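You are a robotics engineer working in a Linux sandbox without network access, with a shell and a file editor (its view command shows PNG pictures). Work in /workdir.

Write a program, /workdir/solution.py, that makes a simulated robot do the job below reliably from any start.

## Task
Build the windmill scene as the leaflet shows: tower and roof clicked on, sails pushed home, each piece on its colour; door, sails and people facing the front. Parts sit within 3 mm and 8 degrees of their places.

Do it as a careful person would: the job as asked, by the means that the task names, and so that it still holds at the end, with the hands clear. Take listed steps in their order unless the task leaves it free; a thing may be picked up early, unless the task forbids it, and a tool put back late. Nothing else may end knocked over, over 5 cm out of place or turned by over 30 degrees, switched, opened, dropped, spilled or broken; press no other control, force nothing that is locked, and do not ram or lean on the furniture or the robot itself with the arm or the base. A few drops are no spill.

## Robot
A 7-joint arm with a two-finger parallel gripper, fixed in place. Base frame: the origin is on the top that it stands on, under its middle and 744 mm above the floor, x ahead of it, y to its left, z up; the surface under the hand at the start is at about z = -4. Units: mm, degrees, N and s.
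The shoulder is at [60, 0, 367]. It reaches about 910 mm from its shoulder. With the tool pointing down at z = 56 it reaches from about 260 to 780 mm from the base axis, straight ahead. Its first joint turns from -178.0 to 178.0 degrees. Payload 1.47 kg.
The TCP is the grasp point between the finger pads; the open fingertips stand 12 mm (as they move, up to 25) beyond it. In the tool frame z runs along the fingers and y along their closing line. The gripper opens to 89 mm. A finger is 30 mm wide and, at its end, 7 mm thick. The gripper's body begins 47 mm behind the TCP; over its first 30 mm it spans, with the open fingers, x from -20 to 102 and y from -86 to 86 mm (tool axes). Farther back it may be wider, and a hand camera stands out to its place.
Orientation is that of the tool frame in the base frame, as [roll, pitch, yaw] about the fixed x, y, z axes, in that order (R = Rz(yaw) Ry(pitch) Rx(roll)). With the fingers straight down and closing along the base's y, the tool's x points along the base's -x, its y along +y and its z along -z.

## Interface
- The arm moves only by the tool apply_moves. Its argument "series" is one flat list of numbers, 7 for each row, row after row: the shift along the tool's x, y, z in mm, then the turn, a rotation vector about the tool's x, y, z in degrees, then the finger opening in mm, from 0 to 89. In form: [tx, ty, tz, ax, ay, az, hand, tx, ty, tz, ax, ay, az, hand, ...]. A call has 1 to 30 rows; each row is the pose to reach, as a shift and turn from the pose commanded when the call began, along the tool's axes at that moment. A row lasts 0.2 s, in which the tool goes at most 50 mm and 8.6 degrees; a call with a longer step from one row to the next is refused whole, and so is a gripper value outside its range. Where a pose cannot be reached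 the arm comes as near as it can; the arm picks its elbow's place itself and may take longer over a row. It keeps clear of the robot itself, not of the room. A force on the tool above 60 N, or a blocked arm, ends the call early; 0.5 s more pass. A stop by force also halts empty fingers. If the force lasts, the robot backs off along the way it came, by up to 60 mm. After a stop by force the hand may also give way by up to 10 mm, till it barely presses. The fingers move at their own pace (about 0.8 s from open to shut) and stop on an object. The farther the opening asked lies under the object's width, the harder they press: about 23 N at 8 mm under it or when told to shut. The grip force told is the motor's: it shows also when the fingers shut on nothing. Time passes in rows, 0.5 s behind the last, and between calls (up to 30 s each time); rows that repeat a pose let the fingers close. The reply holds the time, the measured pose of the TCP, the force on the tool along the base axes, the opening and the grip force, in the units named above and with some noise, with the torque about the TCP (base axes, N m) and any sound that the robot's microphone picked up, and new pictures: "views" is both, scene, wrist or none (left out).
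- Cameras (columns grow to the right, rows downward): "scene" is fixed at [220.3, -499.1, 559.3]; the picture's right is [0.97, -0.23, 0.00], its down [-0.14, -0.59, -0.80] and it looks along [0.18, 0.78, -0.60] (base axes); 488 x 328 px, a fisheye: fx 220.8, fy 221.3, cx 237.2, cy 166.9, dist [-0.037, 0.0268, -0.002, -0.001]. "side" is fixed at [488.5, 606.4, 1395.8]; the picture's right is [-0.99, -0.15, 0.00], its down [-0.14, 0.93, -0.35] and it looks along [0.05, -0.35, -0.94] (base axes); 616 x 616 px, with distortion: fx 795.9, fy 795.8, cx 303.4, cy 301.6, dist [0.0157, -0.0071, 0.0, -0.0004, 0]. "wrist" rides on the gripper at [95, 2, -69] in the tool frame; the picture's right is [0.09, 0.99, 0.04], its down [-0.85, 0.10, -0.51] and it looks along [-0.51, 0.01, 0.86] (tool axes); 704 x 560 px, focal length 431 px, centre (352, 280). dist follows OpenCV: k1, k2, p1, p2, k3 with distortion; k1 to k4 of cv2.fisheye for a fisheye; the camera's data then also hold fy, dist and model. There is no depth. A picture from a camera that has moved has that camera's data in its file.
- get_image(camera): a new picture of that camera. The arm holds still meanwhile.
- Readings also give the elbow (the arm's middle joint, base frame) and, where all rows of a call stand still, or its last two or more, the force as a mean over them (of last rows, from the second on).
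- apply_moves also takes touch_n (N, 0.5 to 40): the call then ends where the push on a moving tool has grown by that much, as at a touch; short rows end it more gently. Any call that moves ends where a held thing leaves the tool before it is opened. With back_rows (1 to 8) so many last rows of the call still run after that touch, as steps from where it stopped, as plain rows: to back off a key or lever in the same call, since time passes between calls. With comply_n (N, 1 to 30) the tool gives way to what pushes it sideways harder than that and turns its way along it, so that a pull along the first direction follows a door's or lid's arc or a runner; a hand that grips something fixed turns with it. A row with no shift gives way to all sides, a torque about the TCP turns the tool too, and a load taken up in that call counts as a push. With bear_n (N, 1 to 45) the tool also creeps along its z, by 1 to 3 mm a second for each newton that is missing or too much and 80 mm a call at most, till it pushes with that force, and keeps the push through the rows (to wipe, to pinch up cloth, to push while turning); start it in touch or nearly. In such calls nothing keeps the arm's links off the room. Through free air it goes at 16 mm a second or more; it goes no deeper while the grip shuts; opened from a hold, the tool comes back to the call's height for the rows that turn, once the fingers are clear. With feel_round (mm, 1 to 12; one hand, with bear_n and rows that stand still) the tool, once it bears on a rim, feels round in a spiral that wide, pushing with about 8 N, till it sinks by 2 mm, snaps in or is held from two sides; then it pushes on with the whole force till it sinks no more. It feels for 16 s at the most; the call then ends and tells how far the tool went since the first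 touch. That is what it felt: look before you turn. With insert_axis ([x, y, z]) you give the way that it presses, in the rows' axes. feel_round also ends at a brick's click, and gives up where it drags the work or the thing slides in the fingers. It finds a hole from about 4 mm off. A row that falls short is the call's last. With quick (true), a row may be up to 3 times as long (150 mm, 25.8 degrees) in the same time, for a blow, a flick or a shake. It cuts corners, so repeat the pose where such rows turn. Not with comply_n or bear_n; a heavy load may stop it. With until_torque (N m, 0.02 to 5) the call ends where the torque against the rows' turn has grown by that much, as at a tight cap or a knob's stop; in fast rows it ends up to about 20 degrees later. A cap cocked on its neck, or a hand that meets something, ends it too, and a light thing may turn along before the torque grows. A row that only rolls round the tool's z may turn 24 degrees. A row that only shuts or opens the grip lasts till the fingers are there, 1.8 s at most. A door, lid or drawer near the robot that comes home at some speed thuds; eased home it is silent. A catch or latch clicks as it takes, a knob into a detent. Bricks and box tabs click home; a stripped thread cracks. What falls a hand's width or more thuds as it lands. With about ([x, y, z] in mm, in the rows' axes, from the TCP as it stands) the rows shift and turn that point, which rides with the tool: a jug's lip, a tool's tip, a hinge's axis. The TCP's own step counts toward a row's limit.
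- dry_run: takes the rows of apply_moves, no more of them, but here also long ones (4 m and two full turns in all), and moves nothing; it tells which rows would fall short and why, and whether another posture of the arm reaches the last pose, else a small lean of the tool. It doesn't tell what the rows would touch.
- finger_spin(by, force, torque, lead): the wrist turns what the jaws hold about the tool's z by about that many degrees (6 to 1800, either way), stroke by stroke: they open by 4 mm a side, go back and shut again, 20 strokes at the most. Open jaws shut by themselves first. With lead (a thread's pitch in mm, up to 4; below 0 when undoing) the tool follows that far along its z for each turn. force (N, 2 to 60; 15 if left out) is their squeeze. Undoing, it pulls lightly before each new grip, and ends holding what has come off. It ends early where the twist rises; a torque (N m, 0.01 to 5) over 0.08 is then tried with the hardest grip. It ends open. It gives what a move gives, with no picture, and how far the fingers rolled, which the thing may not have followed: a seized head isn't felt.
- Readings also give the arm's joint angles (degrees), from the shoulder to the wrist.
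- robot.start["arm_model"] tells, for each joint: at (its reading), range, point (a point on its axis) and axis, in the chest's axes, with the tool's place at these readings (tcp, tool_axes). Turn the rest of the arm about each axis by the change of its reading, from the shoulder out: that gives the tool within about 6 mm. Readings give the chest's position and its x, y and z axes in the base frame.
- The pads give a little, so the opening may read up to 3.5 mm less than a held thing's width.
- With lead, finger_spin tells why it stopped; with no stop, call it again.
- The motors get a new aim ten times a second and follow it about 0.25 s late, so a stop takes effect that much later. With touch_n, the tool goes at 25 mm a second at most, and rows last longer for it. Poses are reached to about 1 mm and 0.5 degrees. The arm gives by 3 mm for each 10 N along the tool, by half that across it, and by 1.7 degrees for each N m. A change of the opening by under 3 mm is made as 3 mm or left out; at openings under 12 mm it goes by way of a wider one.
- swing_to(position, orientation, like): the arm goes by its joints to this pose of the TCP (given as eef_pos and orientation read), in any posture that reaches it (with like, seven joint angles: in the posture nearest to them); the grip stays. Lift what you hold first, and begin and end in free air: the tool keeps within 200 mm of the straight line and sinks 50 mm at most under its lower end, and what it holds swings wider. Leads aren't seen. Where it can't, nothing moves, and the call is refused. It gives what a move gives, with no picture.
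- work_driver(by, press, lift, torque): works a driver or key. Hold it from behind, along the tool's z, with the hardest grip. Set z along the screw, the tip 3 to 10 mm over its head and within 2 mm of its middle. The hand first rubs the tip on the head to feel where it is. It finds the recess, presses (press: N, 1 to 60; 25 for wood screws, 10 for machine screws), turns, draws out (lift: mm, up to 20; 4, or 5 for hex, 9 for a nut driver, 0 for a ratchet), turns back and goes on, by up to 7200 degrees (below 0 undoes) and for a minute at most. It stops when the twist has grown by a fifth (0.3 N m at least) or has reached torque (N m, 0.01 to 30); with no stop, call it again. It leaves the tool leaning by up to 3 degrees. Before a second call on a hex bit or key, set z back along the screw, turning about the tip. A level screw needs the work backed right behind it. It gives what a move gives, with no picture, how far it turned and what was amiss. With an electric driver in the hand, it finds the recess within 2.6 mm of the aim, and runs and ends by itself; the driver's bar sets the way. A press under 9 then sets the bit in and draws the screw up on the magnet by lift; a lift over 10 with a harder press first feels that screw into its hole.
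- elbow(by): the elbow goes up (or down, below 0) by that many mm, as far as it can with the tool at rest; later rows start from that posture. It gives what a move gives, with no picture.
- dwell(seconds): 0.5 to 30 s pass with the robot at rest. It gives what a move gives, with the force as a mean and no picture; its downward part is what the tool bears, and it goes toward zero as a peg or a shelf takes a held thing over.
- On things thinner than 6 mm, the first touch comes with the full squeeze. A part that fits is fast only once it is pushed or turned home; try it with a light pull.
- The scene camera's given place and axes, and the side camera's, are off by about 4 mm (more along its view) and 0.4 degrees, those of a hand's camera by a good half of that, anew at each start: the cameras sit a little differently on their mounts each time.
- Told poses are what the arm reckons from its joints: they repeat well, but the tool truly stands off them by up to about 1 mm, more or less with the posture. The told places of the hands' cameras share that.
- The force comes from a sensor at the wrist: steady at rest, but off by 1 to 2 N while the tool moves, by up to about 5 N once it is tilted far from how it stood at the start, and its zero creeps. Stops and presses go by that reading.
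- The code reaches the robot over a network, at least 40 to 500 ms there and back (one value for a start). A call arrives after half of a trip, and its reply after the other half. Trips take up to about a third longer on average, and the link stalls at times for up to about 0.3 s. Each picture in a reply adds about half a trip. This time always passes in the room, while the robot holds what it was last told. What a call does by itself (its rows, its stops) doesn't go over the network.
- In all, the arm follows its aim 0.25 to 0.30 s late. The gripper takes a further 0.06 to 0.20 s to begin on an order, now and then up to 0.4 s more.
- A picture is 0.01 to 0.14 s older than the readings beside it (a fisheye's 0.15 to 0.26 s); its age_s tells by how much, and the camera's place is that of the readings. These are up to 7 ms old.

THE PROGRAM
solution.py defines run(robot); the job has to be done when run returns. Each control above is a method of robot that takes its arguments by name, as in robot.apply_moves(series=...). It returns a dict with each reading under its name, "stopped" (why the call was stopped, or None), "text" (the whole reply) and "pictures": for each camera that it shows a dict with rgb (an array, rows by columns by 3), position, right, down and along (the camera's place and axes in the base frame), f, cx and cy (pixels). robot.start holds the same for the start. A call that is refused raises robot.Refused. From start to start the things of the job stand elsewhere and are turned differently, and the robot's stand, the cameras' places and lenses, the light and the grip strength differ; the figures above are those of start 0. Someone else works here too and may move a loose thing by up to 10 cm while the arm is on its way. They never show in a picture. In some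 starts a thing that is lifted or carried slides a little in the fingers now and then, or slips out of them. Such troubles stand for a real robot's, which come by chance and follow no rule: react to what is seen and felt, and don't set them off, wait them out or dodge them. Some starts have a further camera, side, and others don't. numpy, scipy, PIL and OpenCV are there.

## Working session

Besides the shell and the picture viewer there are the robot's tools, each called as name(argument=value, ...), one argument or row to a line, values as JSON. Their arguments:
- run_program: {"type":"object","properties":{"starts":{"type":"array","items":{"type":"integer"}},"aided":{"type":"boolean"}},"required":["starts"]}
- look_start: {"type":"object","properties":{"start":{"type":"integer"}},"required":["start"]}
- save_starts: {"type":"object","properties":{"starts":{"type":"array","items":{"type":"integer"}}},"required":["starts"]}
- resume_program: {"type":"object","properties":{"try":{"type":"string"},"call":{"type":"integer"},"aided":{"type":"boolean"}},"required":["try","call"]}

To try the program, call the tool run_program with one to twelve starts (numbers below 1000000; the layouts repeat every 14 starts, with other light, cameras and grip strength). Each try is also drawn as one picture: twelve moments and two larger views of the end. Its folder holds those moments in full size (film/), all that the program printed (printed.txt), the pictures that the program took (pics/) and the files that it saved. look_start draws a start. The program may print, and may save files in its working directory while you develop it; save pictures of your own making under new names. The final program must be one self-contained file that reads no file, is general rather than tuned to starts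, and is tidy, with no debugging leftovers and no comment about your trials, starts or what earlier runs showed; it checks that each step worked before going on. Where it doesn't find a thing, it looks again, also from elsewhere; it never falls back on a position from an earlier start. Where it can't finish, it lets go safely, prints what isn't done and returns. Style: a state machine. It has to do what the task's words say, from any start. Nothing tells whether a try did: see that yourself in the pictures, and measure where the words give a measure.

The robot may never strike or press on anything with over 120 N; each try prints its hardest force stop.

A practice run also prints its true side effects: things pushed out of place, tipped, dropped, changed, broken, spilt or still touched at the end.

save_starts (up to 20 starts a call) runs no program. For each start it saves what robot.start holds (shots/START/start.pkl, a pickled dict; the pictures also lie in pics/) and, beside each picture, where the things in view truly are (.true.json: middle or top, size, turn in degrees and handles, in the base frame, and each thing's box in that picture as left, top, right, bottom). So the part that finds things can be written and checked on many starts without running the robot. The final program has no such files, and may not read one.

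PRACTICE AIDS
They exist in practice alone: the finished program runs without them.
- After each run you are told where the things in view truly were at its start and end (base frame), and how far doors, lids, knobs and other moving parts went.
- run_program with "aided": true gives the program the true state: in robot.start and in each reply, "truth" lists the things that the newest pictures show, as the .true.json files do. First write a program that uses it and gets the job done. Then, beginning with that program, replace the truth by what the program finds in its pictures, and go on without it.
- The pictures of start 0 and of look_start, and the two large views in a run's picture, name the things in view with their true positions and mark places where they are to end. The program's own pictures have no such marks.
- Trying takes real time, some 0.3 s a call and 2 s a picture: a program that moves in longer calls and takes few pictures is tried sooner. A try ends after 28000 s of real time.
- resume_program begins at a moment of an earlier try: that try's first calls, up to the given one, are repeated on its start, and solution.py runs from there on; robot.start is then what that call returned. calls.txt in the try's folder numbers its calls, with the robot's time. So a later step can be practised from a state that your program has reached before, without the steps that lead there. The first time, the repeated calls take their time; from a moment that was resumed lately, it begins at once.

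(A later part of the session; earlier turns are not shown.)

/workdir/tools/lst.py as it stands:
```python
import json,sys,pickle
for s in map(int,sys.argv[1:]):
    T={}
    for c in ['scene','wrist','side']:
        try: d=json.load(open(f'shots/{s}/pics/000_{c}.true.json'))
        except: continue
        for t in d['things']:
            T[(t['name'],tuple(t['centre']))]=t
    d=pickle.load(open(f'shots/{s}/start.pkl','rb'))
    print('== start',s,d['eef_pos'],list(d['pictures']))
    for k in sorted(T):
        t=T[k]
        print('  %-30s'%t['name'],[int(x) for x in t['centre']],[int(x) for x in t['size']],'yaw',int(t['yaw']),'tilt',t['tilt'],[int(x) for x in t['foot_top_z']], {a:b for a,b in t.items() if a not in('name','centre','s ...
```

View /workdir/tmp/sides0.png

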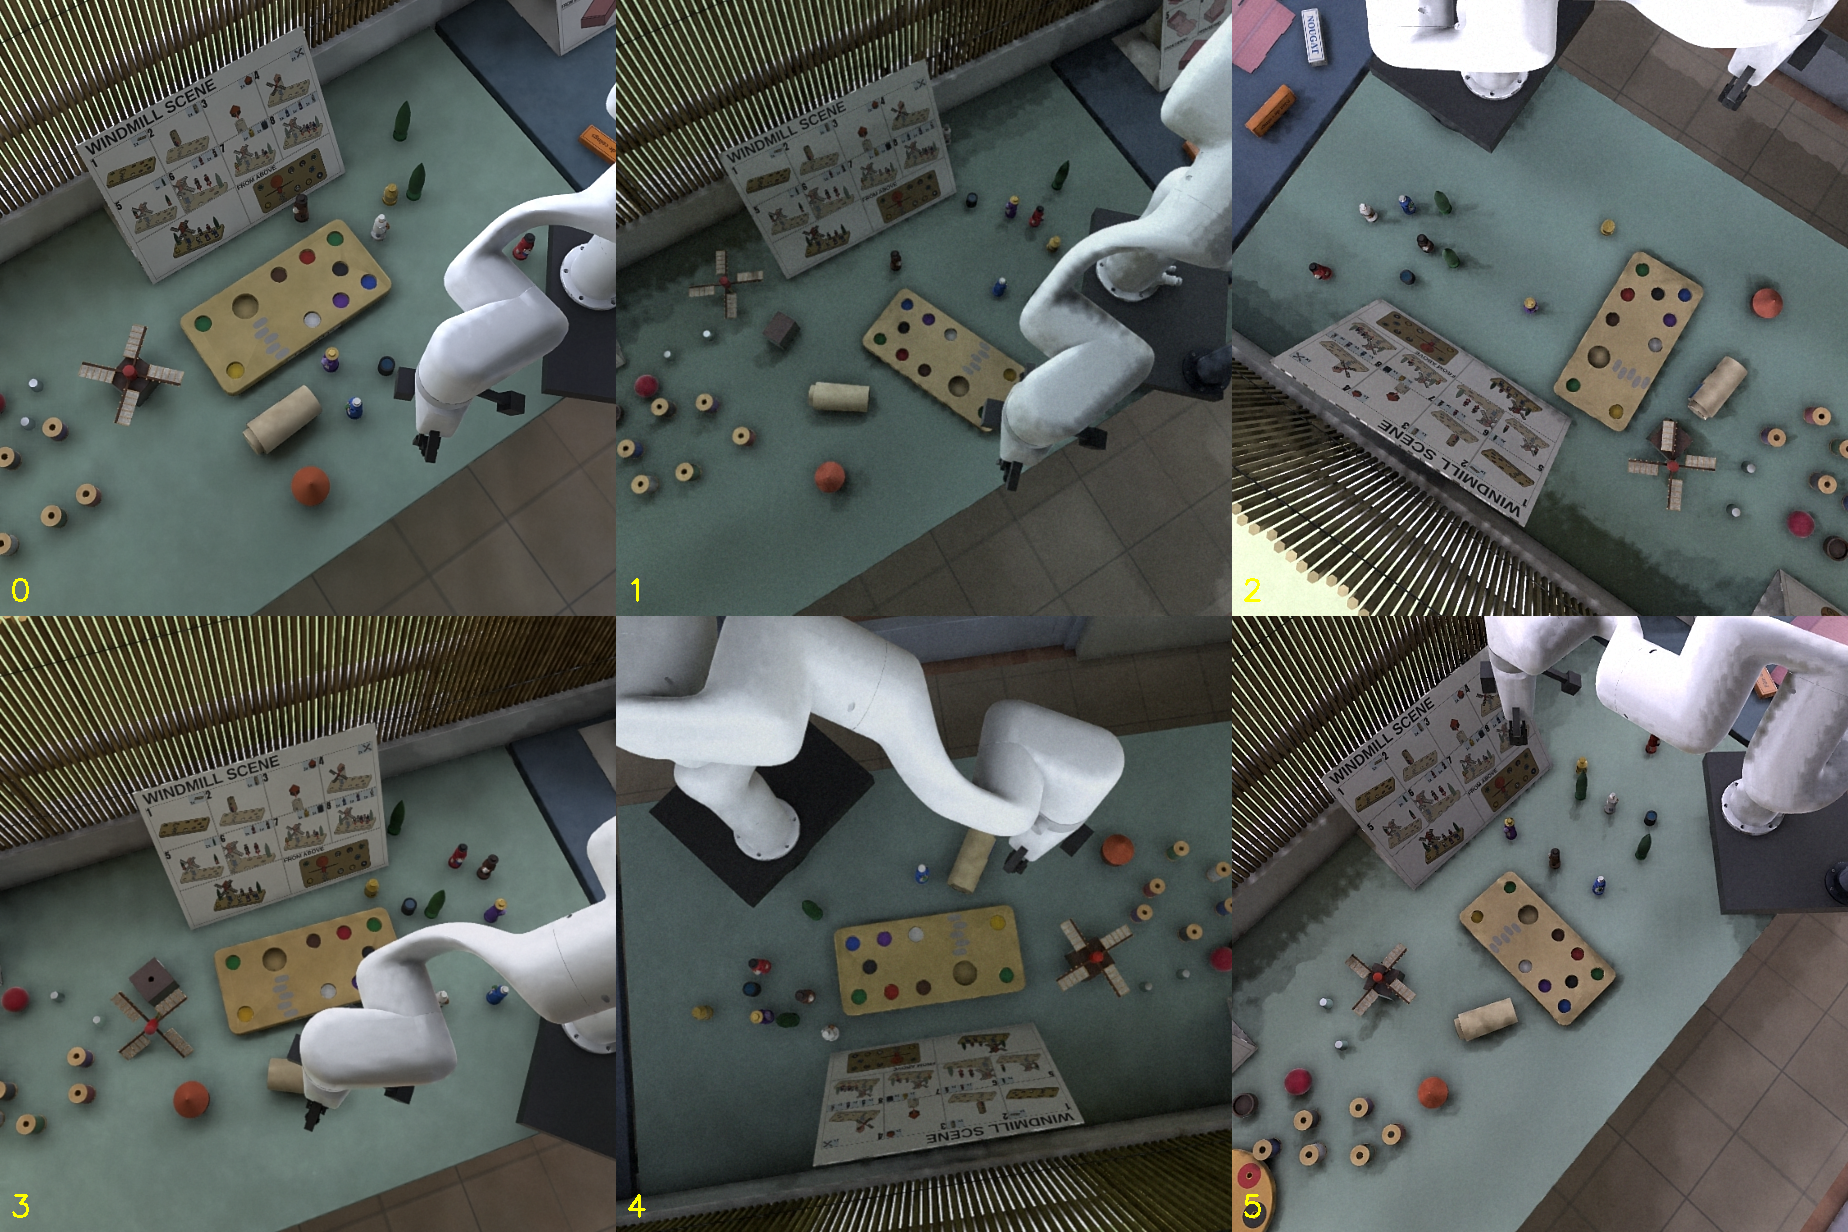

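View /workdir/tmp/sides1.png

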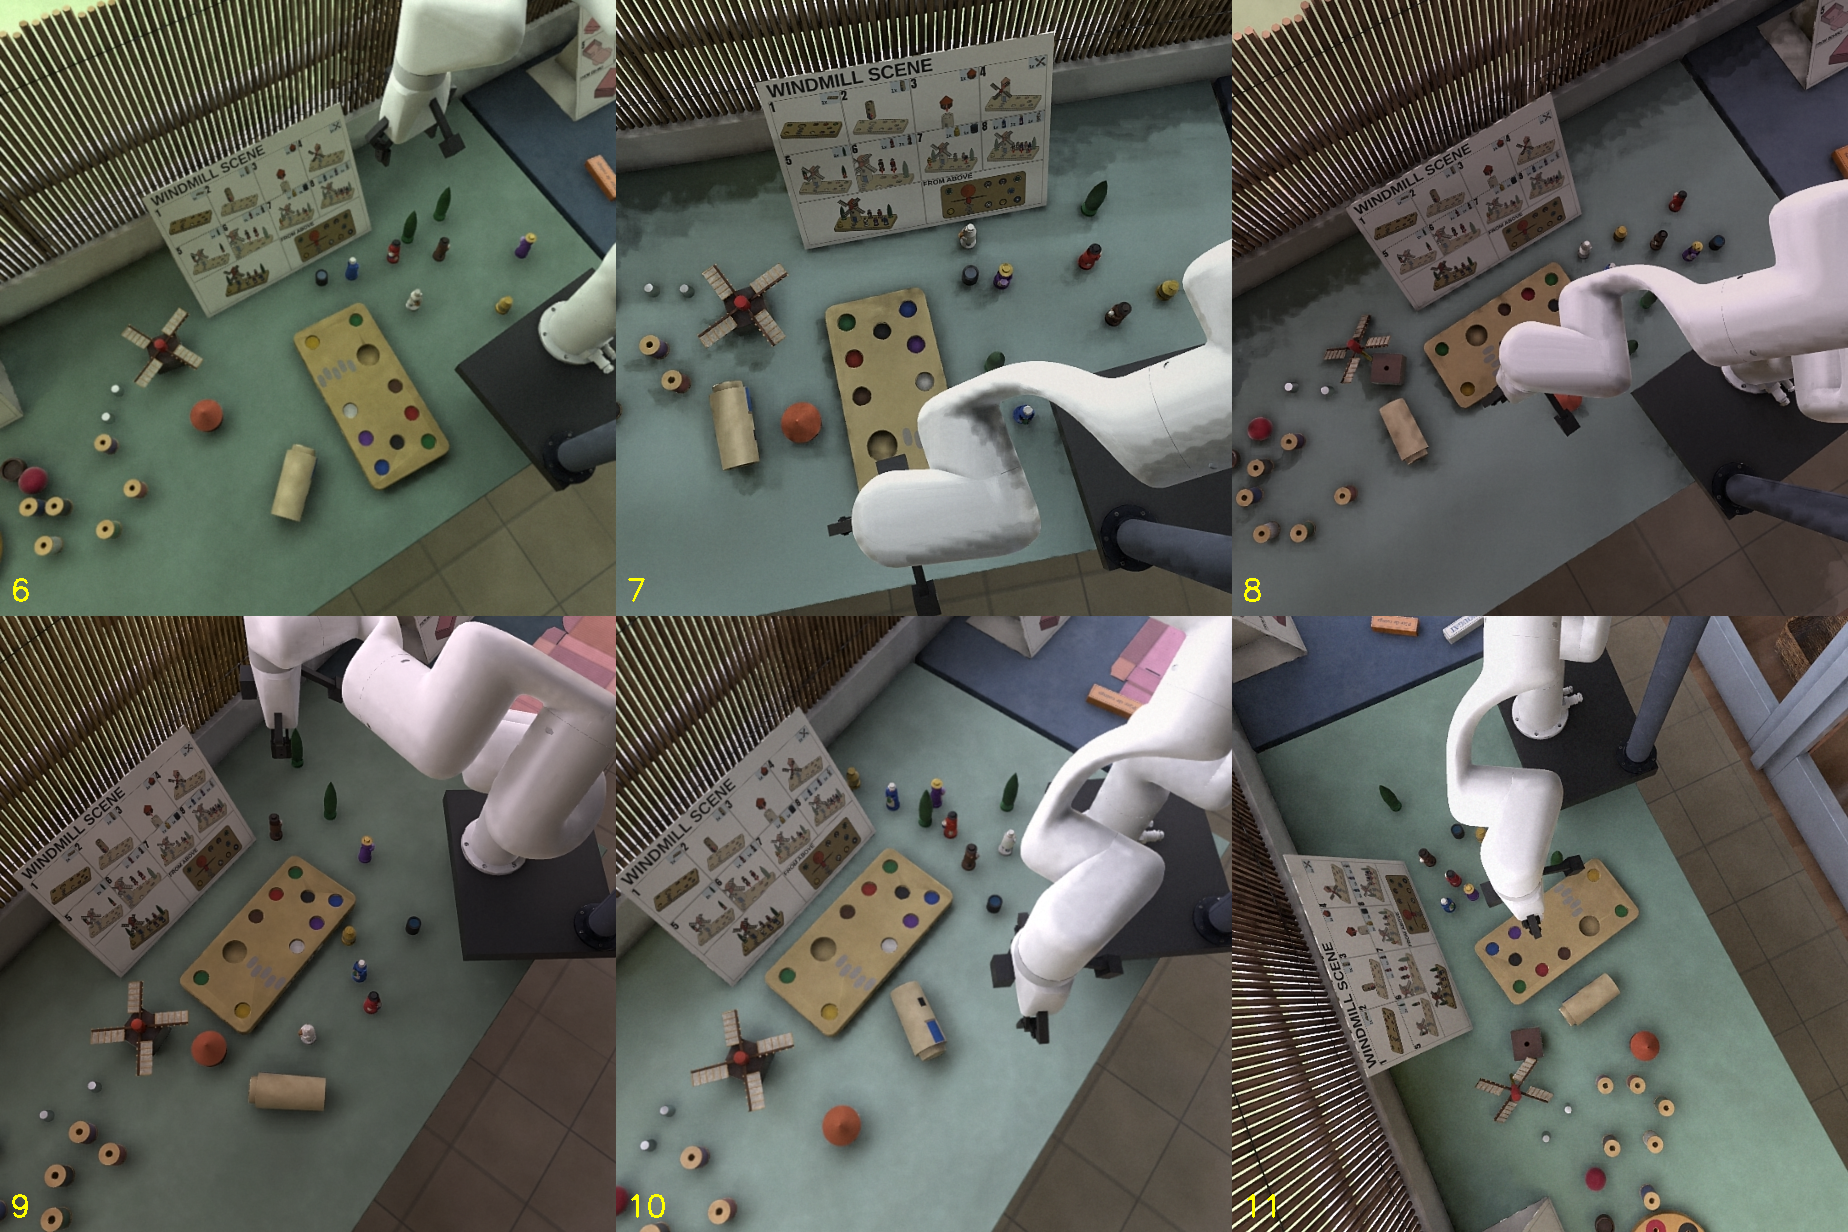

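save_starts(
  starts=[14,15,16,17,18,19,20,21,22,23,24,25,26,27,28,29,30,31,1000,1001],
)

```text
shots/14: start.pkl, pics/000_scene.true.json, pics/000_wrist.true.json, pics/000_side.true.json
shots/15: start.pkl, pics/000_scene.true.json, pics/000_wrist.true.json, pics/000_side.true.json
shots/16: start.pkl, pics/000_scene.true.json, pics/000_wrist.true.json, pics/000_side.true.json
shots/17: start.pkl, pics/000_scene.true.json, pics/000_wrist.true.json, pics/000_side.true.json
shots/18: start.pkl, pics/000_scene.true.json, pics/000_wrist.true.json, pics/000_side.true.json
shots/19: start.pkl, pics/000_scene.true.json, pics/000_wrist.true.json, pics/000_side.true.json
shots/20: start.pkl, pics/000_scene.true.json, pics/000_wrist.true.json, pics/000_side.true.json
shots/21: start.pkl, pics/000_scene.true.json, pics/000_wrist.true.json, pics/000_side.true.json
shots/22: start.pkl, pics/000_scene.true.json, pics/000_wrist.true.json, pics/000_side.true.json
shots/23: start.pkl, pics/000_scene.true.json, pics/000_wrist.true.json, pics/000_side.true.json
shots/24: start.pkl, pics/000_scene.true.json, pics/000_wrist.true.json, pics/000_side.true.json
shots/25: start.pkl, pics/000_scene.true.json, pics/000_wrist.true.json, pics/000_side.true.json
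shots/26: start.pkl, pics/000_scene.true.json, pics/000_wrist.true.json, pics/000_side.true.json
shots/27: start.pkl, pics/000_scene.true.json, pics/000_wrist.true.json, pics/000_side.true.json
shots/28: start.pkl, pics/000_scene.true.json, pics/000_wrist.true.json, pics/000_side.true.json
shots/29: start.pkl, pics/000_scene.true.json, pics/000_wrist.true.json, pics/000_side.true.json
shots/30: start.pkl, pics/000_scene.true.json, pics/000_wrist.true.json, pics/000_side.true.json
shots/31: start.pkl, pics/000_scene.true.json, pics/000_wrist.true.json, pics/000_side.true.json
shots/1000: start.pkl, pics/000_scene.true.json, pics/000_wrist.true.json, pics/000_side.true.json
shots/1001: start.pkl, pics/000_scene.true.json, pics/000_wrist.true.json, pics/000_side.true.json
```

```bash
cd /workdir && python3 tools/lst.py 14 15 17 28 1000 | cut -c1-110; python3 tools/lst.py $(seq 0 31) 1000 1001 | grep -E "==|sail cross" | paste - - | cut -c1-200
```

```text
== start 14 [312.9, 431.5, 286.3] ['scene', 'wrist', 'side']
  blue water carrier figure      [450, 278, 35] [29, 33, 78] yaw 103 tilt 0 [-4, 74] 
  brown shepherd figure          [601, -93, 35] [29, 33, 78] yaw 136 tilt 0 [-4, 74] 
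  clay cypress                   [387, -175, 57] [29, 29, 121] yaw -144 tilt 0 [-4, 118] 
  clay cypress                   [428, -306, 57] [29, 29, 121] yaw -134 tilt 0 [-4, 118] 
  clay sack                      [432, -157, 21] [29, 29, 50] yaw 162 tilt 0 [-4, 46] 
  clay well                      [402, 190, 13] [29, 29, 32] yaw 133 tilt 0 [-4, 29] 
  mill roof                      [507, 424, 34] [65, 65, 75] yaw 27 tilt 0 [-4, 71] 
  mill tower                     [573, 320, 27] [63, 63, 135] yaw -135 tilt 91 [-6, 59] 
  plaster hill                   [598, 98, 9] [370, 178, 26] yaw -137 tilt 0 [-4, 22] 
  purple lavender seller figure  [504, 199, 35] [29, 33, 78] yaw 127 tilt 0 [-4, 74] 
  red drummer figure             [171, -75, 35] [29, 33, 78] yaw -166 tilt 0 [-4, 74] 
  sail cross                     [844, 283, 44] [159, 159, 78] yaw 41 tilt 0 [5, 83] 
  white miller figure            [444, -77, 35] [29, 33, 78] yaw -90 tilt 0 [-4, 74] 
== start 15 [450.0, -109.5, 290.4] ['scene', 'wrist', 'side']
  blue water carrier figure      [296, 53, 28] [25, 28, 67] yaw -48 tilt 0 [-5, 62] 
  brown shepherd figure          [524, 44, 28] [25, 28, 67] yaw -129 tilt 0 [-5, 62] 
  clay cypress                   [208, -233, 47] [25, 25, 104] yaw -119 tilt 0 [-5, 99] 
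  clay cypress                   [219, 62, 47] [25, 25, 104] yaw -137 tilt 0 [-5, 99] 
  clay sack                      [197, -74, 16] [25, 25, 43] yaw -126 tilt 0 [-5, 38] 
  clay well                      [393, -145, 9] [25, 25, 28] yaw -161 tilt 0 [-5, 23] 
  leaflet                        [655, -91, 131] [430, 197, 272] yaw -137 tilt 0 [-5, 267] 
  mill roof                      [544, 502, 27] [56, 56, 64] yaw -94 tilt 0 [-5, 59] 
  mill tower                     [567, 352, 21] [54, 54, 116] yaw -171 tilt 91 [-7, 49] 
  plaster hill                   [381, 226, 6] [318, 152, 22] yaw -23 tilt 0 [-5, 17] 
  purple lavender seller figure  [302, -137, 28] [25, 28, 67] yaw 111 tilt 0 [-5, 62] 
  red drummer figure             [243, -127, 28] [25, 28, 67] yaw -108 tilt 0 [-5, 62] 
  sail cross                     [855, 177, 28] [137, 137, 67] yaw -26 tilt 0 [-5, 62] 
  white miller figure            [483, -289, 28] [25, 28, 67] yaw 166 tilt 0 [-5, 62] 
== start 17 [434.6, -236.6, 310.5] ['scene', 'wrist', 'side']
  blue water carrier figure      [212, -6, 29] [29, 32, 76] yaw 57 tilt 0 [-9, 67] 
  brown shepherd figure          [299, -256, 29] [29, 32, 76] yaw 165 tilt 0 [-9, 67] 
  clay cypress                   [377, -133, 51] [29, 29, 118] yaw -142 tilt 0 [-9, 110] 
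  clay cypress                   [510, -290, 51] [29, 29, 118] yaw -100 tilt 0 [-9, 110] 
  clay sack                      [509, -133, 16] [29, 29, 49] yaw -34 tilt 0 [-9, 40] 
  clay well                      [425, -123, 7] [29, 29, 32] yaw -56 tilt 0 [-9, 23] 
  leaflet                        [724, -136, 129] [436, 200, 276] yaw -139 tilt 0 [-9, 267] 
  mill roof                      [677, 380, 28] [63, 63, 73] yaw 82 tilt 0 [-9, 64] 
  mill tower                     [500, 270, 21] [61, 61, 132] yaw 16 tilt 91 [-11, 53] 
  plaster hill                   [564, 73, 4] [361, 173, 25] yaw -143 tilt 0 [-9, 17] 
  purple lavender seller figure  [258, -168, 29] [29, 32, 76] yaw -92 tilt 0 [-9, 67] 
  red drummer figure             [362, -259, 29] [29, 32, 76] yaw -161 tilt 0 [-9, 67] 
  sail cross                     [802, 278, 24] [155, 155, 76] yaw 105 tilt 36 [-58, 106] 
  white miller figure            [312, 46, 29] [29, 32, 76] yaw -95 tilt 0 [-9, 67] 
== start 28 [462.4, -21.5, 310.6] ['scene', 'wrist', 'side']
  blue water carrier figure      [450, 278, 35] [29, 33, 78] yaw 103 tilt 0 [-4, 74] 
  brown shepherd figure          [601, -93, 35] [29, 33, 78] yaw 136 tilt 0 [-4, 74] 
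  clay cypress                   [387, -175, 57] [29, 29, 121] yaw -144 tilt 0 [-4, 118] 
  clay cypress                   [428, -306, 57] [29, 29, 121] yaw -134 tilt 0 [-4, 118] 
  clay sack                      [432, -157, 21] [29, 29, 50] yaw 162 tilt 0 [-4, 46] 
  clay well                      [402, 190, 13] [29, 29, 32] yaw 133 tilt 0 [-4, 29] 
  leaflet                        [759, -130, 136] [442, 203, 279] yaw -138 tilt 0 [-4, 275] 
  mill roof                      [507, 424, 34] [65, 65, 75] yaw 27 tilt 0 [-4, 71] 
  mill tower                     [572, 319, 27] [63, 63, 135] yaw -135 tilt 91 [-6, 59] 
  plaster hill                   [598, 98, 9] [370, 178, 26] yaw -137 tilt 0 [-4, 22] 
  purple lavender seller figure  [504, 199, 35] [29, 33, 78] yaw 127 tilt 0 [-4, 74] 
  red drummer figure             [171, -75, 35] [29, 33, 78] yaw -166 tilt 0 [-4, 74] 
  sail cross                     [844, 283, 44] [159, 159, 78] yaw 41 tilt 0 [5, 83] 
  white miller figure            [444, -77, 35] [29, 33, 78] yaw -90 tilt 0 [-4, 74] 
== start 1000 [226.5, 360.3, 266.7] ['scene', 'wrist', 'side']
  blue water carrier figure      [441, 231, 34] [28, 31, 74] yaw 17 tilt 0 [-3, 71] 
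  brown shepherd figure          [364, 46, 34] [28, 31, 74] yaw -21 tilt 0 [-3, 71] 
  clay cypress                   [441, 77, 54] [28, 28, 115] yaw -100 tilt 0 [-3, 112] 
  clay cypress                   [444, -18, 54] [28, 28, 115] yaw -70 tilt 0 [-3, 112] 
  clay sack                      [190, 20, 20] [28, 28, 47] yaw 109 tilt 0 [-3, 44] 
  clay well                      [468, 293, 12] [28, 28, 31] yaw 142 tilt 0 [-3, 28] 
  leaflet                        [613, 328, 127] [413, 189, 261] yaw -94 tilt 0 [-3, 257] 
  mill roof                      [350, 649, 32] [61, 61, 71] yaw -45 tilt 0 [-3, 68] 
  mill tower                     [150, 581, 25] [59, 59, 128] yaw 130 tilt 91 [-6, 57] 
  plaster hill                   [210, 363, 9] [350, 168, 25] yaw 173 tilt 0 [-3, 21] 
  purple lavender seller figure  [267, -104, 34] [28, 31, 74] yaw 85 tilt 0 [-3, 71] 
  red drummer figure             [420, 135, 34] [28, 31, 74] yaw -164 tilt 0 [-3, 71] 
  sail cross                     [511, 649, 42] [151, 151, 74] yaw 157 tilt 0 [5, 79] 
  white miller figure            [304, 170, 34] [28, 31, 74] yaw -107 tilt 0 [-3, 71] 
== start 0 [359.6, 337.5, 337.2] ['scene', 'wrist', 'side']	  sail cross                     [844, 283, 44] [159, 159, 78] yaw 41 tilt 0 [5, 83] 
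== start 1 [260.9, 382.2, 295.0] ['scene', 'wrist', 'side']	  sail cross                     [855, 177, 28] [137, 137, 67] yaw -26 tilt 0 [-5, 62] 
== start 2 [452.8, 96.4, 333.6] ['scene', 'wrist', 'side']	  sail cross                     [732, -418, 35] [138, 138, 68] yaw -107 tilt 1 [0, 70] 
== start 3 [461.1, 263.2, 245.1] ['scene', 'wrist', 'side']	  sail cross                     [802, 279, 24] [155, 155, 76] yaw 104 tilt 36 [-58, 106] 
== start 4 [474.5, 244.7, 312.0] ['scene', 'wrist', 'side']	  sail cross                     [694, 244, 38] [159, 159, 78] yaw -152 tilt 0 [-1, 77] 
== start 5 [523.9, -104.6, 262.6] ['scene', 'wrist', 'side']	  sail cross                     [805, 324, 36] [137, 137, 67] yaw -85 tilt 0 [3, 70] 
== start 6 [454.8, 127.9, 346.8] ['scene', 'wrist', 'side']	  sail cross                     [511, 649, 42] [151, 151, 74] yaw 157 tilt 0 [5, 79] 
== start 7 [26.5, 468.6, 286.7] ['scene', 'wrist', 'side']	  sail cross                     [404, 659, 40] [159, 159, 78] yaw 68 tilt 0 [1, 79] 
== start 8 [261.8, 364.1, 243.7] ['scene', 'wrist', 'side']	  sail cross                     [515, 600, 24] [142, 142, 70] yaw -178 tilt 36 [-51, 99] 
== start 9 [448.7, -113.2, 296.3] ['scene', 'wrist', 'side']	  sail cross                     [708, 319, 36] [149, 149, 73] yaw -131 tilt 0 [0, 73] 
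== start 10 [274.3, 293.0, 235.9] ['scene', 'wrist', 'side']	  sail cross                     [707, 325, 38] [150, 150, 74] yaw -35 tilt 0 [1, 75] 
== start 11 [256.1, 413.3, 285.4] ['scene', 'wrist', 'side']	  sail cross                     [409, 741, 32] [153, 153, 75] yaw -4 tilt 36 [-49, 112] 
== start 12 [246.7, 353.9, 319.7] ['scene', 'wrist', 'side']	  sail cross                     [432, 713, 35] [144, 144, 70] yaw -29 tilt 0 [0, 70] 
== start 13 [511.8, -18.6, 314.7] ['scene', 'wrist', 'side']	  sail cross                     [392, 656, 32] [157, 157, 77] yaw -179 tilt 0 [-7, 70] 
== start 14 [312.9, 431.5, 286.3] ['scene', 'wrist', 'side']	  sail cross                     [844, 283, 44] [159, 159, 78] yaw 41 tilt 0 [5, 83] 
== start 15 [450.0, -109.5, 290.4] ['scene', 'wrist', 'side']	  sail cross                     [855, 177, 28] [137, 137, 67] yaw -26 tilt 0 [-5, 62] 
== start 16 [241.9, -296.9, 272.5] ['scene', 'wrist', 'side']	  sail cross                     [732, -418, 35] [138, 138, 68] yaw -107 tilt 1 [0, 70] 
== start 17 [434.6, -236.6, 310.5] ['scene', 'wrist', 'side']	  sail cross                     [802, 278, 24] [155, 155, 76] yaw 105 tilt 36 [-58, 106] 
== start 18 [508.4, 126.7, 237.7] ['scene', 'wrist', 'side']	  sail cross                     [694, 244, 38] [159, 159, 78] yaw -152 tilt 0 [-1, 77] 
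== start 19 [452.1, -100.9, 328.4] ['scene', 'wrist', 'side']	  sail cross                     [805, 324, 36] [137, 137, 67] yaw -85 tilt 0 [3, 70] 
== start 20 [231.6, 290.8, 280.3] ['scene', 'wrist', 'side']	  sail cross                     [511, 649, 42] [151, 151, 74] yaw 157 tilt 0 [5, 79] 
== start 21 [98.9, 379.9, 266.8] ['scene', 'wrist', 'side']	  sail cross                     [404, 659, 40] [159, 159, 78] yaw 68 tilt 0 [1, 79] 
== start 22 [460.9, 37.8, 263.0] ['scene', 'wrist', 'side']	  sail cross                     [513, 596, 24] [142, 142, 70] yaw -178 tilt 36 [-51, 99] 
== start 23 [448.0, -181.2, 307.8] ['scene', 'wrist', 'side']	  sail cross                     [708, 319, 36] [149, 149, 73] yaw -131 tilt 0 [0, 73] 
== start 24 [333.8, -205.8, 246.9] ['scene', 'wrist', 'side']	  sail cross                     [707, 325, 38] [150, 150, 74] yaw -35 tilt 0 [1, 75] 
== start 25 [-51.6, 407.6, 296.9] ['scene', 'wrist', 'side']	  sail cross                     [393, 734, 32] [153, 153, 75] yaw -11 tilt 36 [-49, 112] 
== start 26 [484.9, 224.0, 262.2] ['scene', 'wrist', 'side']	  sail cross                     [432, 713, 35] [144, 144, 70] yaw -29 tilt 0 [0, 70] 
== start 27 [111.0, 465.2, 341.8] ['scene', 'wrist', 'side']	  sail cross                     [392, 656, 32] [157, 157, 77] yaw -179 tilt 0 [-7, 70] 
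== start 28 [462.4, -21.5, 310.6] ['scene', 'wrist', 'side']	  sail cross                     [844, 283, 44] [159, 159, 78] yaw 41 tilt 0 [5, 83] 
== start 29 [474.5, -133.4, 259.3] ['scene', 'wrist', 'side']	  sail cross                     [855, 177, 28] [137, 137, 67] yaw -26 tilt 0 [-5, 62] 
== start 30 [312.8, -268.7, 240.6] ['scene', 'wrist', 'side']	  sail cross                     [732, -418, 35] [138, 138, 68] yaw -107 tilt 1 [-1, 70] 
== start 31 [374.4, -264.9, 298.3] ['scene', 'wrist', 'side']	  sail cross                     [803, 278, 24] [155, 155, 76] yaw 104 tilt 36 [-58, 106] 
== start 1000 [226.5, 360.3, 266.7] ['scene', 'wrist', 'side']	  sail cross                     [511, 649, 42] [151, 151, 74] yaw 157 tilt 0 [5, 79] 
== start 1001 [-5.0, 437.9, 297.5] ['scene', 'wrist', 'side']	  sail cross                     [404, 659, 40] [159, 159, 78] yaw 68 tilt 0 [1, 79] 
```

```bash
cd /workdir && cat > tools/truthdb.py <<'E'
import json,glob,os,collections
import numpy as np
def layout(L):
    T=[]
    for d in glob.glob('/workdir/shots/*'):
        s=int(os.path.basename(d))
        if s%14!=L: continue
        for f in glob.glob(d+'/pics/*.true.json'):
            for t in json.load(open(f))['things']:
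                if not any(u['name']==t['name'] and np.linalg.norm(np.array(u.get('centre',u.get('top')))-t.get('centre',t.get('top')))<22 for u in T): T.append(t)
    return T
if __name__=='__main__':
    for L in range(14):
        for t in layout(L):
            if not any(w in t['name'] for w in ('figure','clay','mill ','plaster','sail cross')):
                print(L,t)
E
python3 tools/truthdb.py | cut -c1-200
cat > solution.py <<'E'
import numpy as np
from scipy.spatial.transform import Rotation as Rot

CAMP=np.array([95.,2,-69]); CAMA=np.array([-0.51,0.01,0.86])
class Arm:
    def __init__(s,robot):
        s.r=robot; s.last=robot.start
        s.p=np.array(robot.start['eef_pos'],float); s.R=Rot.from_euler('xyz',robot.start['orientation'],degrees=True).as_matrix(); s.g=89
    def go(s,p,R,g=None,**kw):
        g=s.g if g is None else g
        p=np.array(p,float)
        while True:
            d=s.R.T@(p-s.p); rv=Rot.from_matrix(s.R.T@R).as_rotvec(degrees=True)
            n=int(max(1,np.ceil(np.linalg.norm(d)/45),np.ceil(np.linalg.norm(rv)/8)))
            m=min(n,30)
            rows=[list(d*(i+1)/n)+list(rv*(i+1)/n)+[g] for i in range(m)]
            s.last=s.r.apply_moves(series=[float(x) for r in rows for x in r],**kw)
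            s.p=s.p+s.R@d*m/n; s.R=s.R@Rot.from_rotvec(rv*m/n,degrees=True).as_matrix(); s.g=g
            if m==n: break
        print('go',p.round(),s.last['text'])
def lookpose(target,az,el,dist):
    # camera looks along azimuth az, depression el
    a=np.radians(az); e=np.radians(el+30.7)
    z=np.array([np.cos(a)*np.cos(e),np.sin(a)*np.cos(e),-np.sin(e)])
    y=np.array([-np.sin(a),np.cos(a),0]); x=np.cross(y,z)
    R=np.stack([x,y,z],1)
    cam=np.array(target)-R@CAMA*dist
    return cam-R@CAMP,R
def run(robot):
    A=Arm(robot)
    print(robot.start.keys()); print(robot.start.get('truth'))
    print([m for m in dir(robot) if not m.startswith('_')])
    leaf=np.array([714,3,115.])
    for t,d in [(leaf,420),(leaf+[60,75,30],260),(leaf+[-60,-75,30],260),(leaf+[-100,-45,-60],260),(leaf+[20,105,-60],260)]:
        A.go(*lookpose(t,-40,45,d))
        r=robot.get_image(camera='wrist'); print(r['text'], r.keys())
    print(robot.dry_run(series=[-600,0,0,0,0,0,89]))
    A.go([450,100,300],A.R)
    A.go(*lookpose([486,142,16],-39,80,380)); robot.get_image(camera='wrist')
    A.go(*lookpose([486,142,16],-39,55,380)); robot.get_image(camera='wrist')
    for az in (-39,30,100):
        A.go(*lookpose([589,353,35],az,50,240)); robot.get_image(camera='wrist')
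    A.go(*lookpose([708,319,45],30,55,230)); robot.get_image(camera='wrist')
    for az in (-30,40,110):
        A.go(*lookpose([453,429,20],az,50,260)); robot.get_image(camera='wrist')
E
```

```text
0 {'name': 'leaflet', 'centre': [759.0, -130.0, 136.0], 'size': [442.0, 203.0, 279.0], 'yaw': -138.0, 'tilt': 0, 'foot_top_z': [-4.0, 275.0], 'box': [0, 231, 448, 560]}
1 {'name': 'leaflet', 'centre': [655.0, -91.0, 131.0], 'size': [430.0, 197.0, 272.0], 'yaw': -137.0, 'tilt': 0, 'foot_top_z': [-5.0, 267.0], 'box': [0, 82, 582, 560]}
2 {'name': 'leaflet', 'centre': [328.0, -562.0, 132.0], 'size': [439.0, 201.0, 277.0], 'yaw': -178.0, 'tilt': 0, 'foot_top_z': [-6.0, 271.0], 'box': [0, 0, 173, 550]}
3 {'name': 'sail holder', 'centre': [838.0, 209.0, 16.0], 'size': [63.0, 63.0, 49.0], 'yaw': -117.0, 'tilt': 0, 'foot_top_z': [-9.0, 40.0], 'box': [282, 406, 347, 475]}
3 {'name': 'leaflet', 'centre': [724.0, -136.0, 129.0], 'size': [436.0, 200.0, 276.0], 'yaw': -139.0, 'tilt': 0, 'foot_top_z': [-9.0, 267.0], 'box': [246, 182, 576, 560]}
4 {'name': 'sail holder', 'centre': [694.0, 244.0, 15.0], 'size': [65.0, 65.0, 50.0], 'yaw': -106.0, 'tilt': 0, 'foot_top_z': [-9.0, 40.0], 'box': [422, 306, 511, 384]}
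4 {'name': 'leaflet', 'centre': [635.0, -142.0, 120.0], 'size': [410.0, 188.0, 259.0], 'yaw': -129.0, 'tilt': 0, 'foot_top_z': [-9.0, 250.0], 'box': [0, 195, 313, 560]}
4 {'name': 'purple cotton reel', 'centre': [714.0, 389.0, 11.0], 'size': [31.0, 31.0, 42.0], 'yaw': -91.0, 'tilt': 0, 'foot_top_z': [-9.0, 32.0], 'box': [560, 324, 610, 369]}
4 {'name': 'red cotton reel', 'centre': [700.0, 449.0, 11.0], 'size': [31.0, 31.0, 42.0], 'yaw': -125.0, 'tilt': 0, 'foot_top_z': [-9.0, 32.0], 'box': [487, 327, 522, 366]}
5 {'name': 'leaflet', 'centre': [676.0, -93.0, 130.0], 'size': [427.0, 196.0, 269.0], 'yaw': -136.0, 'tilt': 0, 'foot_top_z': [-5.0, 265.0], 'box': [0, 108, 579, 560]}
6 {'name': 'leaflet', 'centre': [613.0, 328.0, 127.0], 'size': [413.0, 189.0, 261.0], 'yaw': -94.0, 'tilt': 0, 'foot_top_z': [-3.0, 257.0], 'box': [148, 373, 528, 560]}
8 {'name': 'sail holder', 'centre': [452.0, 574.0, 17.0], 'size': [58.0, 58.0, 44.0], 'yaw': -128.0, 'tilt': 0, 'foot_top_z': [-6.0, 39.0], 'box': [483, 313, 579, 396]}
8 {'name': 'leaflet', 'centre': [607.0, 255.0, 124.0], 'size': [410.0, 188.0, 259.0], 'yaw': -93.0, 'tilt': 0, 'foot_top_z': [-6.0, 253.0], 'box': [0, 396, 432, 560]}
9 {'name': 'leaflet', 'centre': [714.0, 3.0, 115.0], 'size': [391.0, 180.0, 247.0], 'yaw': -130.0, 'tilt': 0, 'foot_top_z': [-8.0, 239.0], 'box': [347, 218, 656, 560]}
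10 {'name': 'leaflet', 'centre': [674.0, -26.0, 122.0], 'size': [408.0, 187.0, 258.0], 'yaw': -133.0, 'tilt': 0, 'foot_top_z': [-7.0, 250.0], 'box': [308, 315, 661, 560]}
11 {'name': 'leaflet', 'centre': [559.0, 391.0, 133.0], 'size': [422.0, 193.0, 266.0], 'yaw': -87.0, 'tilt': 0, 'foot_top_z': [-1.0, 266.0], 'box': [121, 342, 539, 560]}
11 {'name': 'sail holder', 'centre': [351.0, 668.0, 23.0], 'size': [62.0, 62.0, 48.0], 'yaw': -103.0, 'tilt': 0, 'foot_top_z': [-1.0, 47.0], 'box': [539, 223, 655, 309]}
12 {'name': 'leaflet', 'centre': [619.0, 391.0, 132.0], 'size': [443.0, 203.0, 280.0], 'yaw': -95.0, 'tilt': 0, 'foot_top_z': [-8.0, 272.0], 'box': [279, 189, 704, 560]}
13 {'name': 'sail holder', 'centre': [342.0, 586.0, 18.0], 'size': [64.0, 64.0, 49.0], 'yaw': -76.0, 'tilt': 0, 'foot_top_z': [-7.0, 42.0], 'box': [410, 308, 478, 385]}
13 {'name': 'leaflet', 'centre': [568.0, 336.0, 130.0], 'size': [433.0, 198.0, 273.0], 'yaw': -88.0, 'tilt': 0, 'foot_top_z': [-7.0, 266.0], 'box': [447, 41, 704, 452]}
```

run_program(
  starts=[9],
  aided=true,
)

```text
start 9: the program ran to its end; ended at 28 s after 30 calls; force stops 0; side effects: none; picture: runs/004_start9/film.png
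truly, at the start (base frame, mm): plaster hill middle [486.0, 142.0, 4.0], turned -129.0 degrees; sail cross middle [708.0, 319.0, 36.0], turned -131.0 degrees; clay cypress middle [364.0, -151.0, 48.0], turned -115.0 degrees; clay cypress middle [434.0, -291.0, 48.0], turned -123.0 degrees; brown shepherd figure middle [478.0, -103.0, 28.0], turned -54.0 degrees; red drummer figure middle [299.0, 276.0, 28.0], turned -119.0 degrees; clay well middle [210.0, 119.0, 7.0], turned 48.0 degrees; clay sack middle [336.0, 138.0, 15.0], turned 158.0 degrees; white miller figure middle [418.0, 329.0, 28.0], turned 94.0 degrees; purple lavender seller figure middle [293.0, -44.0, 28.0], turned -81.0 degrees; blue water carrier figure middle [320.0, 214.0, 28.0], turned 130.0 degrees; mill tower middle [453.0, 429.0, 20.0], turned 175.0 degrees; mill roof middle [589.0, 353.0, 27.0], turned -34.0 degrees; leaflet middle [714.0, 3.0, 115.0], turned -130.0 degrees
truly, at the end (base frame, mm): plaster hill middle [486.0, 142.0, 4.0], turned -129.0 degrees; sail cross middle [708.0, 319.0, 36.0], turned -131.0 degrees; clay cypress middle [364.0, -151.0, 48.0], turned -115.0 degrees; clay cypress middle [434.0, -291.0, 48.0], turned -123.0 degrees; brown shepherd figure middle [478.0, -103.0, 28.0], turned -54.0 degrees; red drummer figure middle [299.0, 276.0, 28.0], turned -119.0 degrees; clay well middle [210.0, 119.0, 7.0], turned 48.0 degrees; clay sack middle [336.0, 138.0, 15.0], turned 158.0 degrees; white miller figure middle [418.0, 329.0, 28.0], turned 94.0 degrees; purple lavender seller figure middle [293.0, -44.0, 28.0], turned -81.0 degrees; blue water carrier figure middle [320.0, 214.0, 28.0], turned 130.0 degrees; mill tower middle [453.0, 429.0, 20.0], turned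 175.0 degrees; mill roof middle [589.0, 353.0, 27.0], turned -34.0 degrees
t_force: [-0.3, 0.5, -0.3]
moment: [-0.05, -0.03, 0.0]
grip_width: 88.8
gripper_force: 0.1
joint angles: [-68.6, -64.5, 57.6, 140.6, 53.9, 105.5, 38.1]
elbow: [9.2, 251.0, 519.0]
joints allow a turn about the tool's z of: [160.0, -10.0]
chest position: [-0.1, -0.1, 367.0]
chest axes: [[1.0, 0.0, 0.0], [0.0, 1.0, 0.0], [0.0, 0.0, 1.0]]
go [683. 299. 172.] time_s: 22.9
eef_pos: [413.9, 114.9, 295.9]
orientation: [171.1, -0.1, -143.7]
contact_force: [0.4, 0.5, -0.1]
moment: [-0.05, 0.05, 0.01]
grip_width: 88.8
gripper_force: 0.0
joint angles: [-83.8, -77.2, 64.4, 129.6, 65.7, 109.1, 105.4]
elbow: [77.0, 284.0, 453.9]
joints allow a turn about the tool's z of: [70.0, -310.0]
chest position: [-0.1, -0.1, 367.0]
chest axes: [[1.0, 0.0, 0.0], [0.0, 1.0, 0.0], [0.0, 0.0, 1.0]]
go [397. 456. 166.] time_s: 25.1
eef_pos: [185.4, 207.0, 334.3]
orientation: [177.5, -1.1, 170.6]
contact_force: [0.3, 0.0, 0.0]
moment: [0.0, 0.05, 0.0]
grip_width: 88.8
gripper_force: 0.1
joint angles: [-60.5, -115.5, 31.7, 144.2, 55.5, 144.8, 162.4]
elbow: [-56.1, 260.0, 281.0]
out of reach, approached as far as the arm can: row 7 (row 7: the arm would meet the robot's body; short by 36.0 mm and 7.0 degrees)
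joints allow a turn about the tool's z of: [10.0, 0.0]
chest position: [-0.1, -0.1, 367.0]
chest axes: [[1.0, 0.0001, 0.0], [-0.0001, 1.0, 0.0], [0.0, 0.0, 1.0]]
go [408. 386. 166.] time_s: 26.9
eef_pos: [201.7, 178.5, 329.1]
orientation: [172.2, 1.8, -157.3]
contact_force: [0.1, 0.0, 0.0]
moment: [0.0, 0.02, 0.01]
grip_width: 88.8
gripper_force: 0.1
joint angles: [-60.6, -110.8, 33.8, 149.9, 55.0, 139.8, 125.7]
elbow: [-55.8, 266.0, 304.3]
out of reach, approached as far as the arm can: row 5 (row 5: the arm would meet the robot's body; short by 6.0 mm and 6.0 degrees)
joints allow a turn about the tool's z of: [40.0, 0.0]
chest position: [-0.1, -0.1, 367.0]
chest axes: [[1.0, 0.0, 0.0], [0.0, 1.0, 0.0], [0.0, 0.0, 1.0]]
go [479. 372. 166.] time_s: 27.9
eef_pos: [201.6, 178.5, 329.0]
orientation: [172.2, 1.9, -157.4]
contact_force: [-0.1, 0.1, 0.0]
moment: [-0.01, -0.01, 0.0]
grip_width: 88.8
gripper_force: 0.0
joint angles: [-60.6, -110.9, 33.8, 149.9, 55.0, 139.8, 125.8]
elbow: [-56.9, 266.0, 303.1]
out of reach, approached as far as the arm can: row 1 (row 1: the arm would meet the robot's body; short by 8.0 mm and 8.0 degrees)
joints allow a turn about the tool's z of: [40.0, 0.0]
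chest position: [-0.1, -0.1, 367.0]
chest axes: [[1.0, 0.0, 0.0], [0.0, 1.0, 0.0], [0.0, 0.0, 1.0]]
```

```bash
cd /workdir && ls runs/004_start9 runs/004_start9/*/ | head -80; cat runs/004_start9/calls.txt | cut -c1-200; grep -vE "chest|moment|grip|contact" runs/004_start9/printed.txt | cut -c1-400 | head -120
```

```text
runs/004_start9:
calls.txt
film
film.png
pics
printed.txt
solution.py

runs/004_start9/film/:
00_0s.png
01_5s.png
02_5s.png
03_11s.png
04_11s.png
05_18s.png
06_18s.png
07_23s.png
08_23s.png
09_28s.png
10_28s.png
11_28s.png

runs/004_start9/pics/:
000_scene.json
000_scene.png
000_side.json
000_side.png
000_wrist.json
000_wrist.png
002_wrist.json
002_wrist.png
004_wrist.json
004_wrist.png
007_wrist.json
007_wrist.png
009_wrist.json
009_wrist.png
011_wrist.json
011_wrist.png
016_wrist.json
016_wrist.png
018_wrist.json
018_wrist.png
020_wrist.json
020_wrist.png
023_wrist.json
023_wrist.png
025_wrist.json
025_wrist.png
028_wrist.json
028_wrist.png
030_wrist.json
030_wrist.png
032_wrist.json
032_wrist.png
034_wrist.json
034_wrist.png
1 2.2 s apply_moves
2 2.3 s get_image
3 3.2 s apply_moves
4 3.3 s get_image
5 5.1 s apply_moves
6 5.2 s get_image
7 6.5 s apply_moves
8 6.6 s get_image
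9 8.5 s apply_moves
10 8.6 s get_image
11 8.7 s dry_run
12 10.6 s apply_moves
13 12.2 s apply_moves
14 12.3 s get_image
15 13.8 s apply_moves
16 13.9 s get_image
17 15.2 s apply_moves
18 15.2 s get_image
19 17.7 s apply_moves
20 17.8 s get_image
21 20.3 s apply_moves
22 20.4 s get_image
23 22.9 s apply_moves
24 23.0 s get_image
25 25.1 s apply_moves
26 25.2 s get_image
27 26.9 s apply_moves
28 27.0 s get_image
29 27.9 s apply_moves
30 28.0 s get_image
[{'name': 'plaster hill', 'centre': [486.0, 142.0, 4.0], 'size': [347.0, 166.0, 24.0], 'yaw': -129.0, 'tilt': 0, 'foot_top_z': [-8.0, 16.0]}, {'name': 'sail cross', 'centre': [708.0, 319.0, 36.0], 'size': [149.0, 149.0, 73.0], 'yaw': -131.0, 'tilt': 0, 'foot_top_z': [0.0, 73.0]}, {'name': 'clay cypress', 'centre': [364.0, -151.0, 48.0], 'size': [27.0, 27.0, 114.0], 'yaw': -115.0, 'tilt': 0, 'foot_
['Refused', 'start']
go [566. 119. 369.] time_s: 2.2
eef_pos: [549.0, 84.9, 357.2]
orientation: [-179.4, 12.4, 146.0]
joint angles: [-113.8, -102.8, 46.2, 109.7, 89.0, 122.8, 175.5]
elbow: [212.9, 253.0, 337.0]
out of reach, approached as far as the arm can: row 7 (row 7: joint 7 at its end (1 is at the shoulder); short by 40.0 mm and 6.0 degrees)
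joints allow a turn about the tool's z of: [0.0, -350.0]
taken dict_keys(['stopped', 'text', 'taken', 'truth', 'pictures'])
go [714. 122. 286.] time_s: 3.2
eef_pos: [550.0, 84.6, 356.8]
orientation: [-179.5, 12.3, 146.0]
joint angles: [-115.6, -104.4, 44.5, 109.6, 90.9, 124.9, 175.5]
elbow: [219.9, 247.9, 331.0]
out of reach, approached as far as the arm can: row 1 (row 1: joint 7 at its end (1 is at the shoulder); short by 41.0 mm and 0.0 degrees)
joints allow a turn about the tool's z of: [0.0, -350.0]
taken dict_keys(['stopped', 'text', 'taken', 'truth', 'pictures'])
go [594. -28. 286.] time_s: 5.1
eef_pos: [445.9, -77.3, 359.2]
orientation: [-179.5, 12.3, 146.1]
joint angles: [-117.3, -99.1, 48.1, 130.6, 75.2, 116.8, 146.1]
elbow: [229.9, 244.0, 355.0]
joints allow a turn about the tool's z of: [30.0, -360.0]
taken dict_keys(['stopped', 'text', 'taken', 'truth', 'pictures'])
go [554.   2. 196.] time_s: 6.5
eef_pos: [400.2, -50.8, 270.7]
orientation: [-179.4, 12.3, 146.1]
joint angles: [-93.5, -100.1, 61.9, 149.0, 76.2, 101.8, 151.7]
elbow: [123.9, 290.2, 340.2]
joints allow a turn about the tool's z of: [20.0, -360.0]
taken dict_keys(['stopped', 'text', 'taken', 'truth', 'pictures'])
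go [674. 152. 196.] time_s: 8.5
eef_pos: [492.8, 93.6, 269.3]
orientation: [-179.1, 12.3, 146.6]
joint angles: [-98.4, -115.7, 55.5, 128.4, 91.8, 119.7, 175.6]
elbow: [143.0, 267.8, 266.9]
out of reach, approached as far as the arm can: row 5 (row 5: joint 2, 7 at its end (1 is at the shoulder); short by 21.0 mm and 1.0 degrees)
joints allow a turn about the tool's z of: [0.0, -350.0]
taken dict_keys(['stopped', 'text', 'taken', 'truth', 'pictures'])
{'stopped': None, 'text': 'would fall short: row 1 (row 1: joint 7 at its end (1 is at the shoulder); short by 342.0 mm and 1.0 degrees; no clear posture reaches the last pose from here)', 'would fall short': 'row 1 (row 1: joint 7 at its end (1 is at the shoulder); short by 342.0 mm and 1.0 degrees; no clear posture reaches the last pose from here)', 'truth': [{'name': 'plaster hill', 'centre': [
go [450. 100. 300.] time_s: 10.6
eef_pos: [280.4, 14.5, 381.7]
orientation: [-179.5, 12.4, 146.6]
joint angles: [-80.2, -100.3, 31.7, 149.0, 45.2, 114.4, 155.6]
elbow: [35.9, 297.1, 359.0]
joints allow a turn about the tool's z of: [40.0, -50.0]
go [481. 138. 292.] time_s: 12.2
eef_pos: [307.4, 56.3, 373.4]
orientation: [-179.1, -22.9, 147.3]
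joint angles: [-90.6, -73.1, 51.8, 128.0, 41.9, 128.0, 157.5]
elbow: [103.9, 269.8, 483.0]
joints allow a turn about the tool's z of: [50.0, -360.0]
go [391. 212. 266.] time_s: 13.8
eef_pos: [223.6, 108.9, 354.5]
orientation: [-179.4, -2.1, 147.6]
joint angles: [-69.7, -103.7, 33.5, 146.3, 43.2, 132.1, 165.4]
elbow: [-14.9, 286.9, 340.0]
out of reach, approached as far as the arm can: row 4 (row 4: the arm would meet the robot's body; short by 20.0 mm and 4.0 degrees)
joints allow a turn about the tool's z of: [0.0, -20.0]
go [548. 381. 166.] time_s: 15.2
eef_pos: [272.4, 179.1, 317.0]
orientation: [-179.2, -0.3, 147.5]
joint angles: [-75.3, -115.7, 39.0, 140.8, 63.4, 141.4, 175.6]
elbow: [19.9, 281.0, 276.9]
out of reach, approached as far as the arm can: row 3 (row 3: joint 2, 7 at its end (1 is at the shoulder); short by 32.0 mm and 1.0 degrees)
joints allow a turn about the tool's z of: [0.0, -80.0]
go [549. 325. 166.] time_s: 17.7
eef_pos: [278.7, 123.9, 311.3]
orientation: [171.2, 5.1, -144.5]
joint angles: [-62.4, -92.3, 45.7, 151.7, 58.2, 118.7, 106.5]
elbow: [-42.9, 278.0, 391.9]
joints allow a turn about the tool's z of: [80.0, 0.0]
go [602. 305. 166.] time_s: 20.3
eef_pos: [333.5, 110.9, 302.4]
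orientation: [172.8, 15.9, -74.7]
joint angles: [-68.6, -64.5, 57.6, 140.6, 53.9, 105.5, 38.1]
elbow: [9.2, 251.0, 519.0]
joints allow a turn about the tool's z of: [160.0, -10.0]
go [683. 299. 172.] time_s: 22.9
eef_pos: [413.9, 114.9, 295.9]
orientation: [171.1, -0.1, -143.7]
joint angles: [-83.8, -77.2, 64.4, 129.6, 65.7, 109.1, 105.4]
elbow: [77.0, 284.0, 453.9]
joints allow a turn about the tool's z of: [70.0, -310.0]
go [397. 456. 166.] time_s: 25.1
eef_pos: [185.4, 207.0, 334.3]
orientation: [177.5, -1.1, 170.6]
joint angles: [-60.5, -115.5, 31.7, 144.2, 55.5, 144.8, 162.4]
elbow: [-56.1, 260.0, 281.0]
out of reach, approached as far as the arm can: row 7 (row 7: the arm would meet the robot's body; short by 36.0 mm and 7.0 degrees)
joints allow a turn about the tool's z of: [10.0, 0.0]
go [408. 386. 166.] time_s: 26.9
eef_pos: [201.7, 178.5, 329.1]
orientation: [172.2, 1.8, -157.3]
joint angles: [-60.6, -110.8, 33.8, 149.9, 55.0, 139.8, 125.7]
elbow: [-55.8, 266.0, 304.3]
out of reach, approached as far as the arm can: row 5 (row 5: the arm would meet the robot's body; short by 6.0 mm and 6.0 degrees)
joints allow a turn about the tool's z of: [40.0, 0.0]
go [479. 372. 166.] time_s: 27.9
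eef_pos: [201.6, 178.5, 329.0]
orientation: [172.2, 1.9, -157.4]
joint angles: [-60.6, -110.9, 33.8, 149.9, 55.0, 139.8, 125.8]
elbow: [-56.9, 266.0, 303.1]
out of reach, approached as far as the arm can: row 1 (row 1: the arm would meet the robot's body; short by 8.0 mm and 8.0 degrees)
joints allow a turn about the tool's z of: [40.0, 0.0]
```

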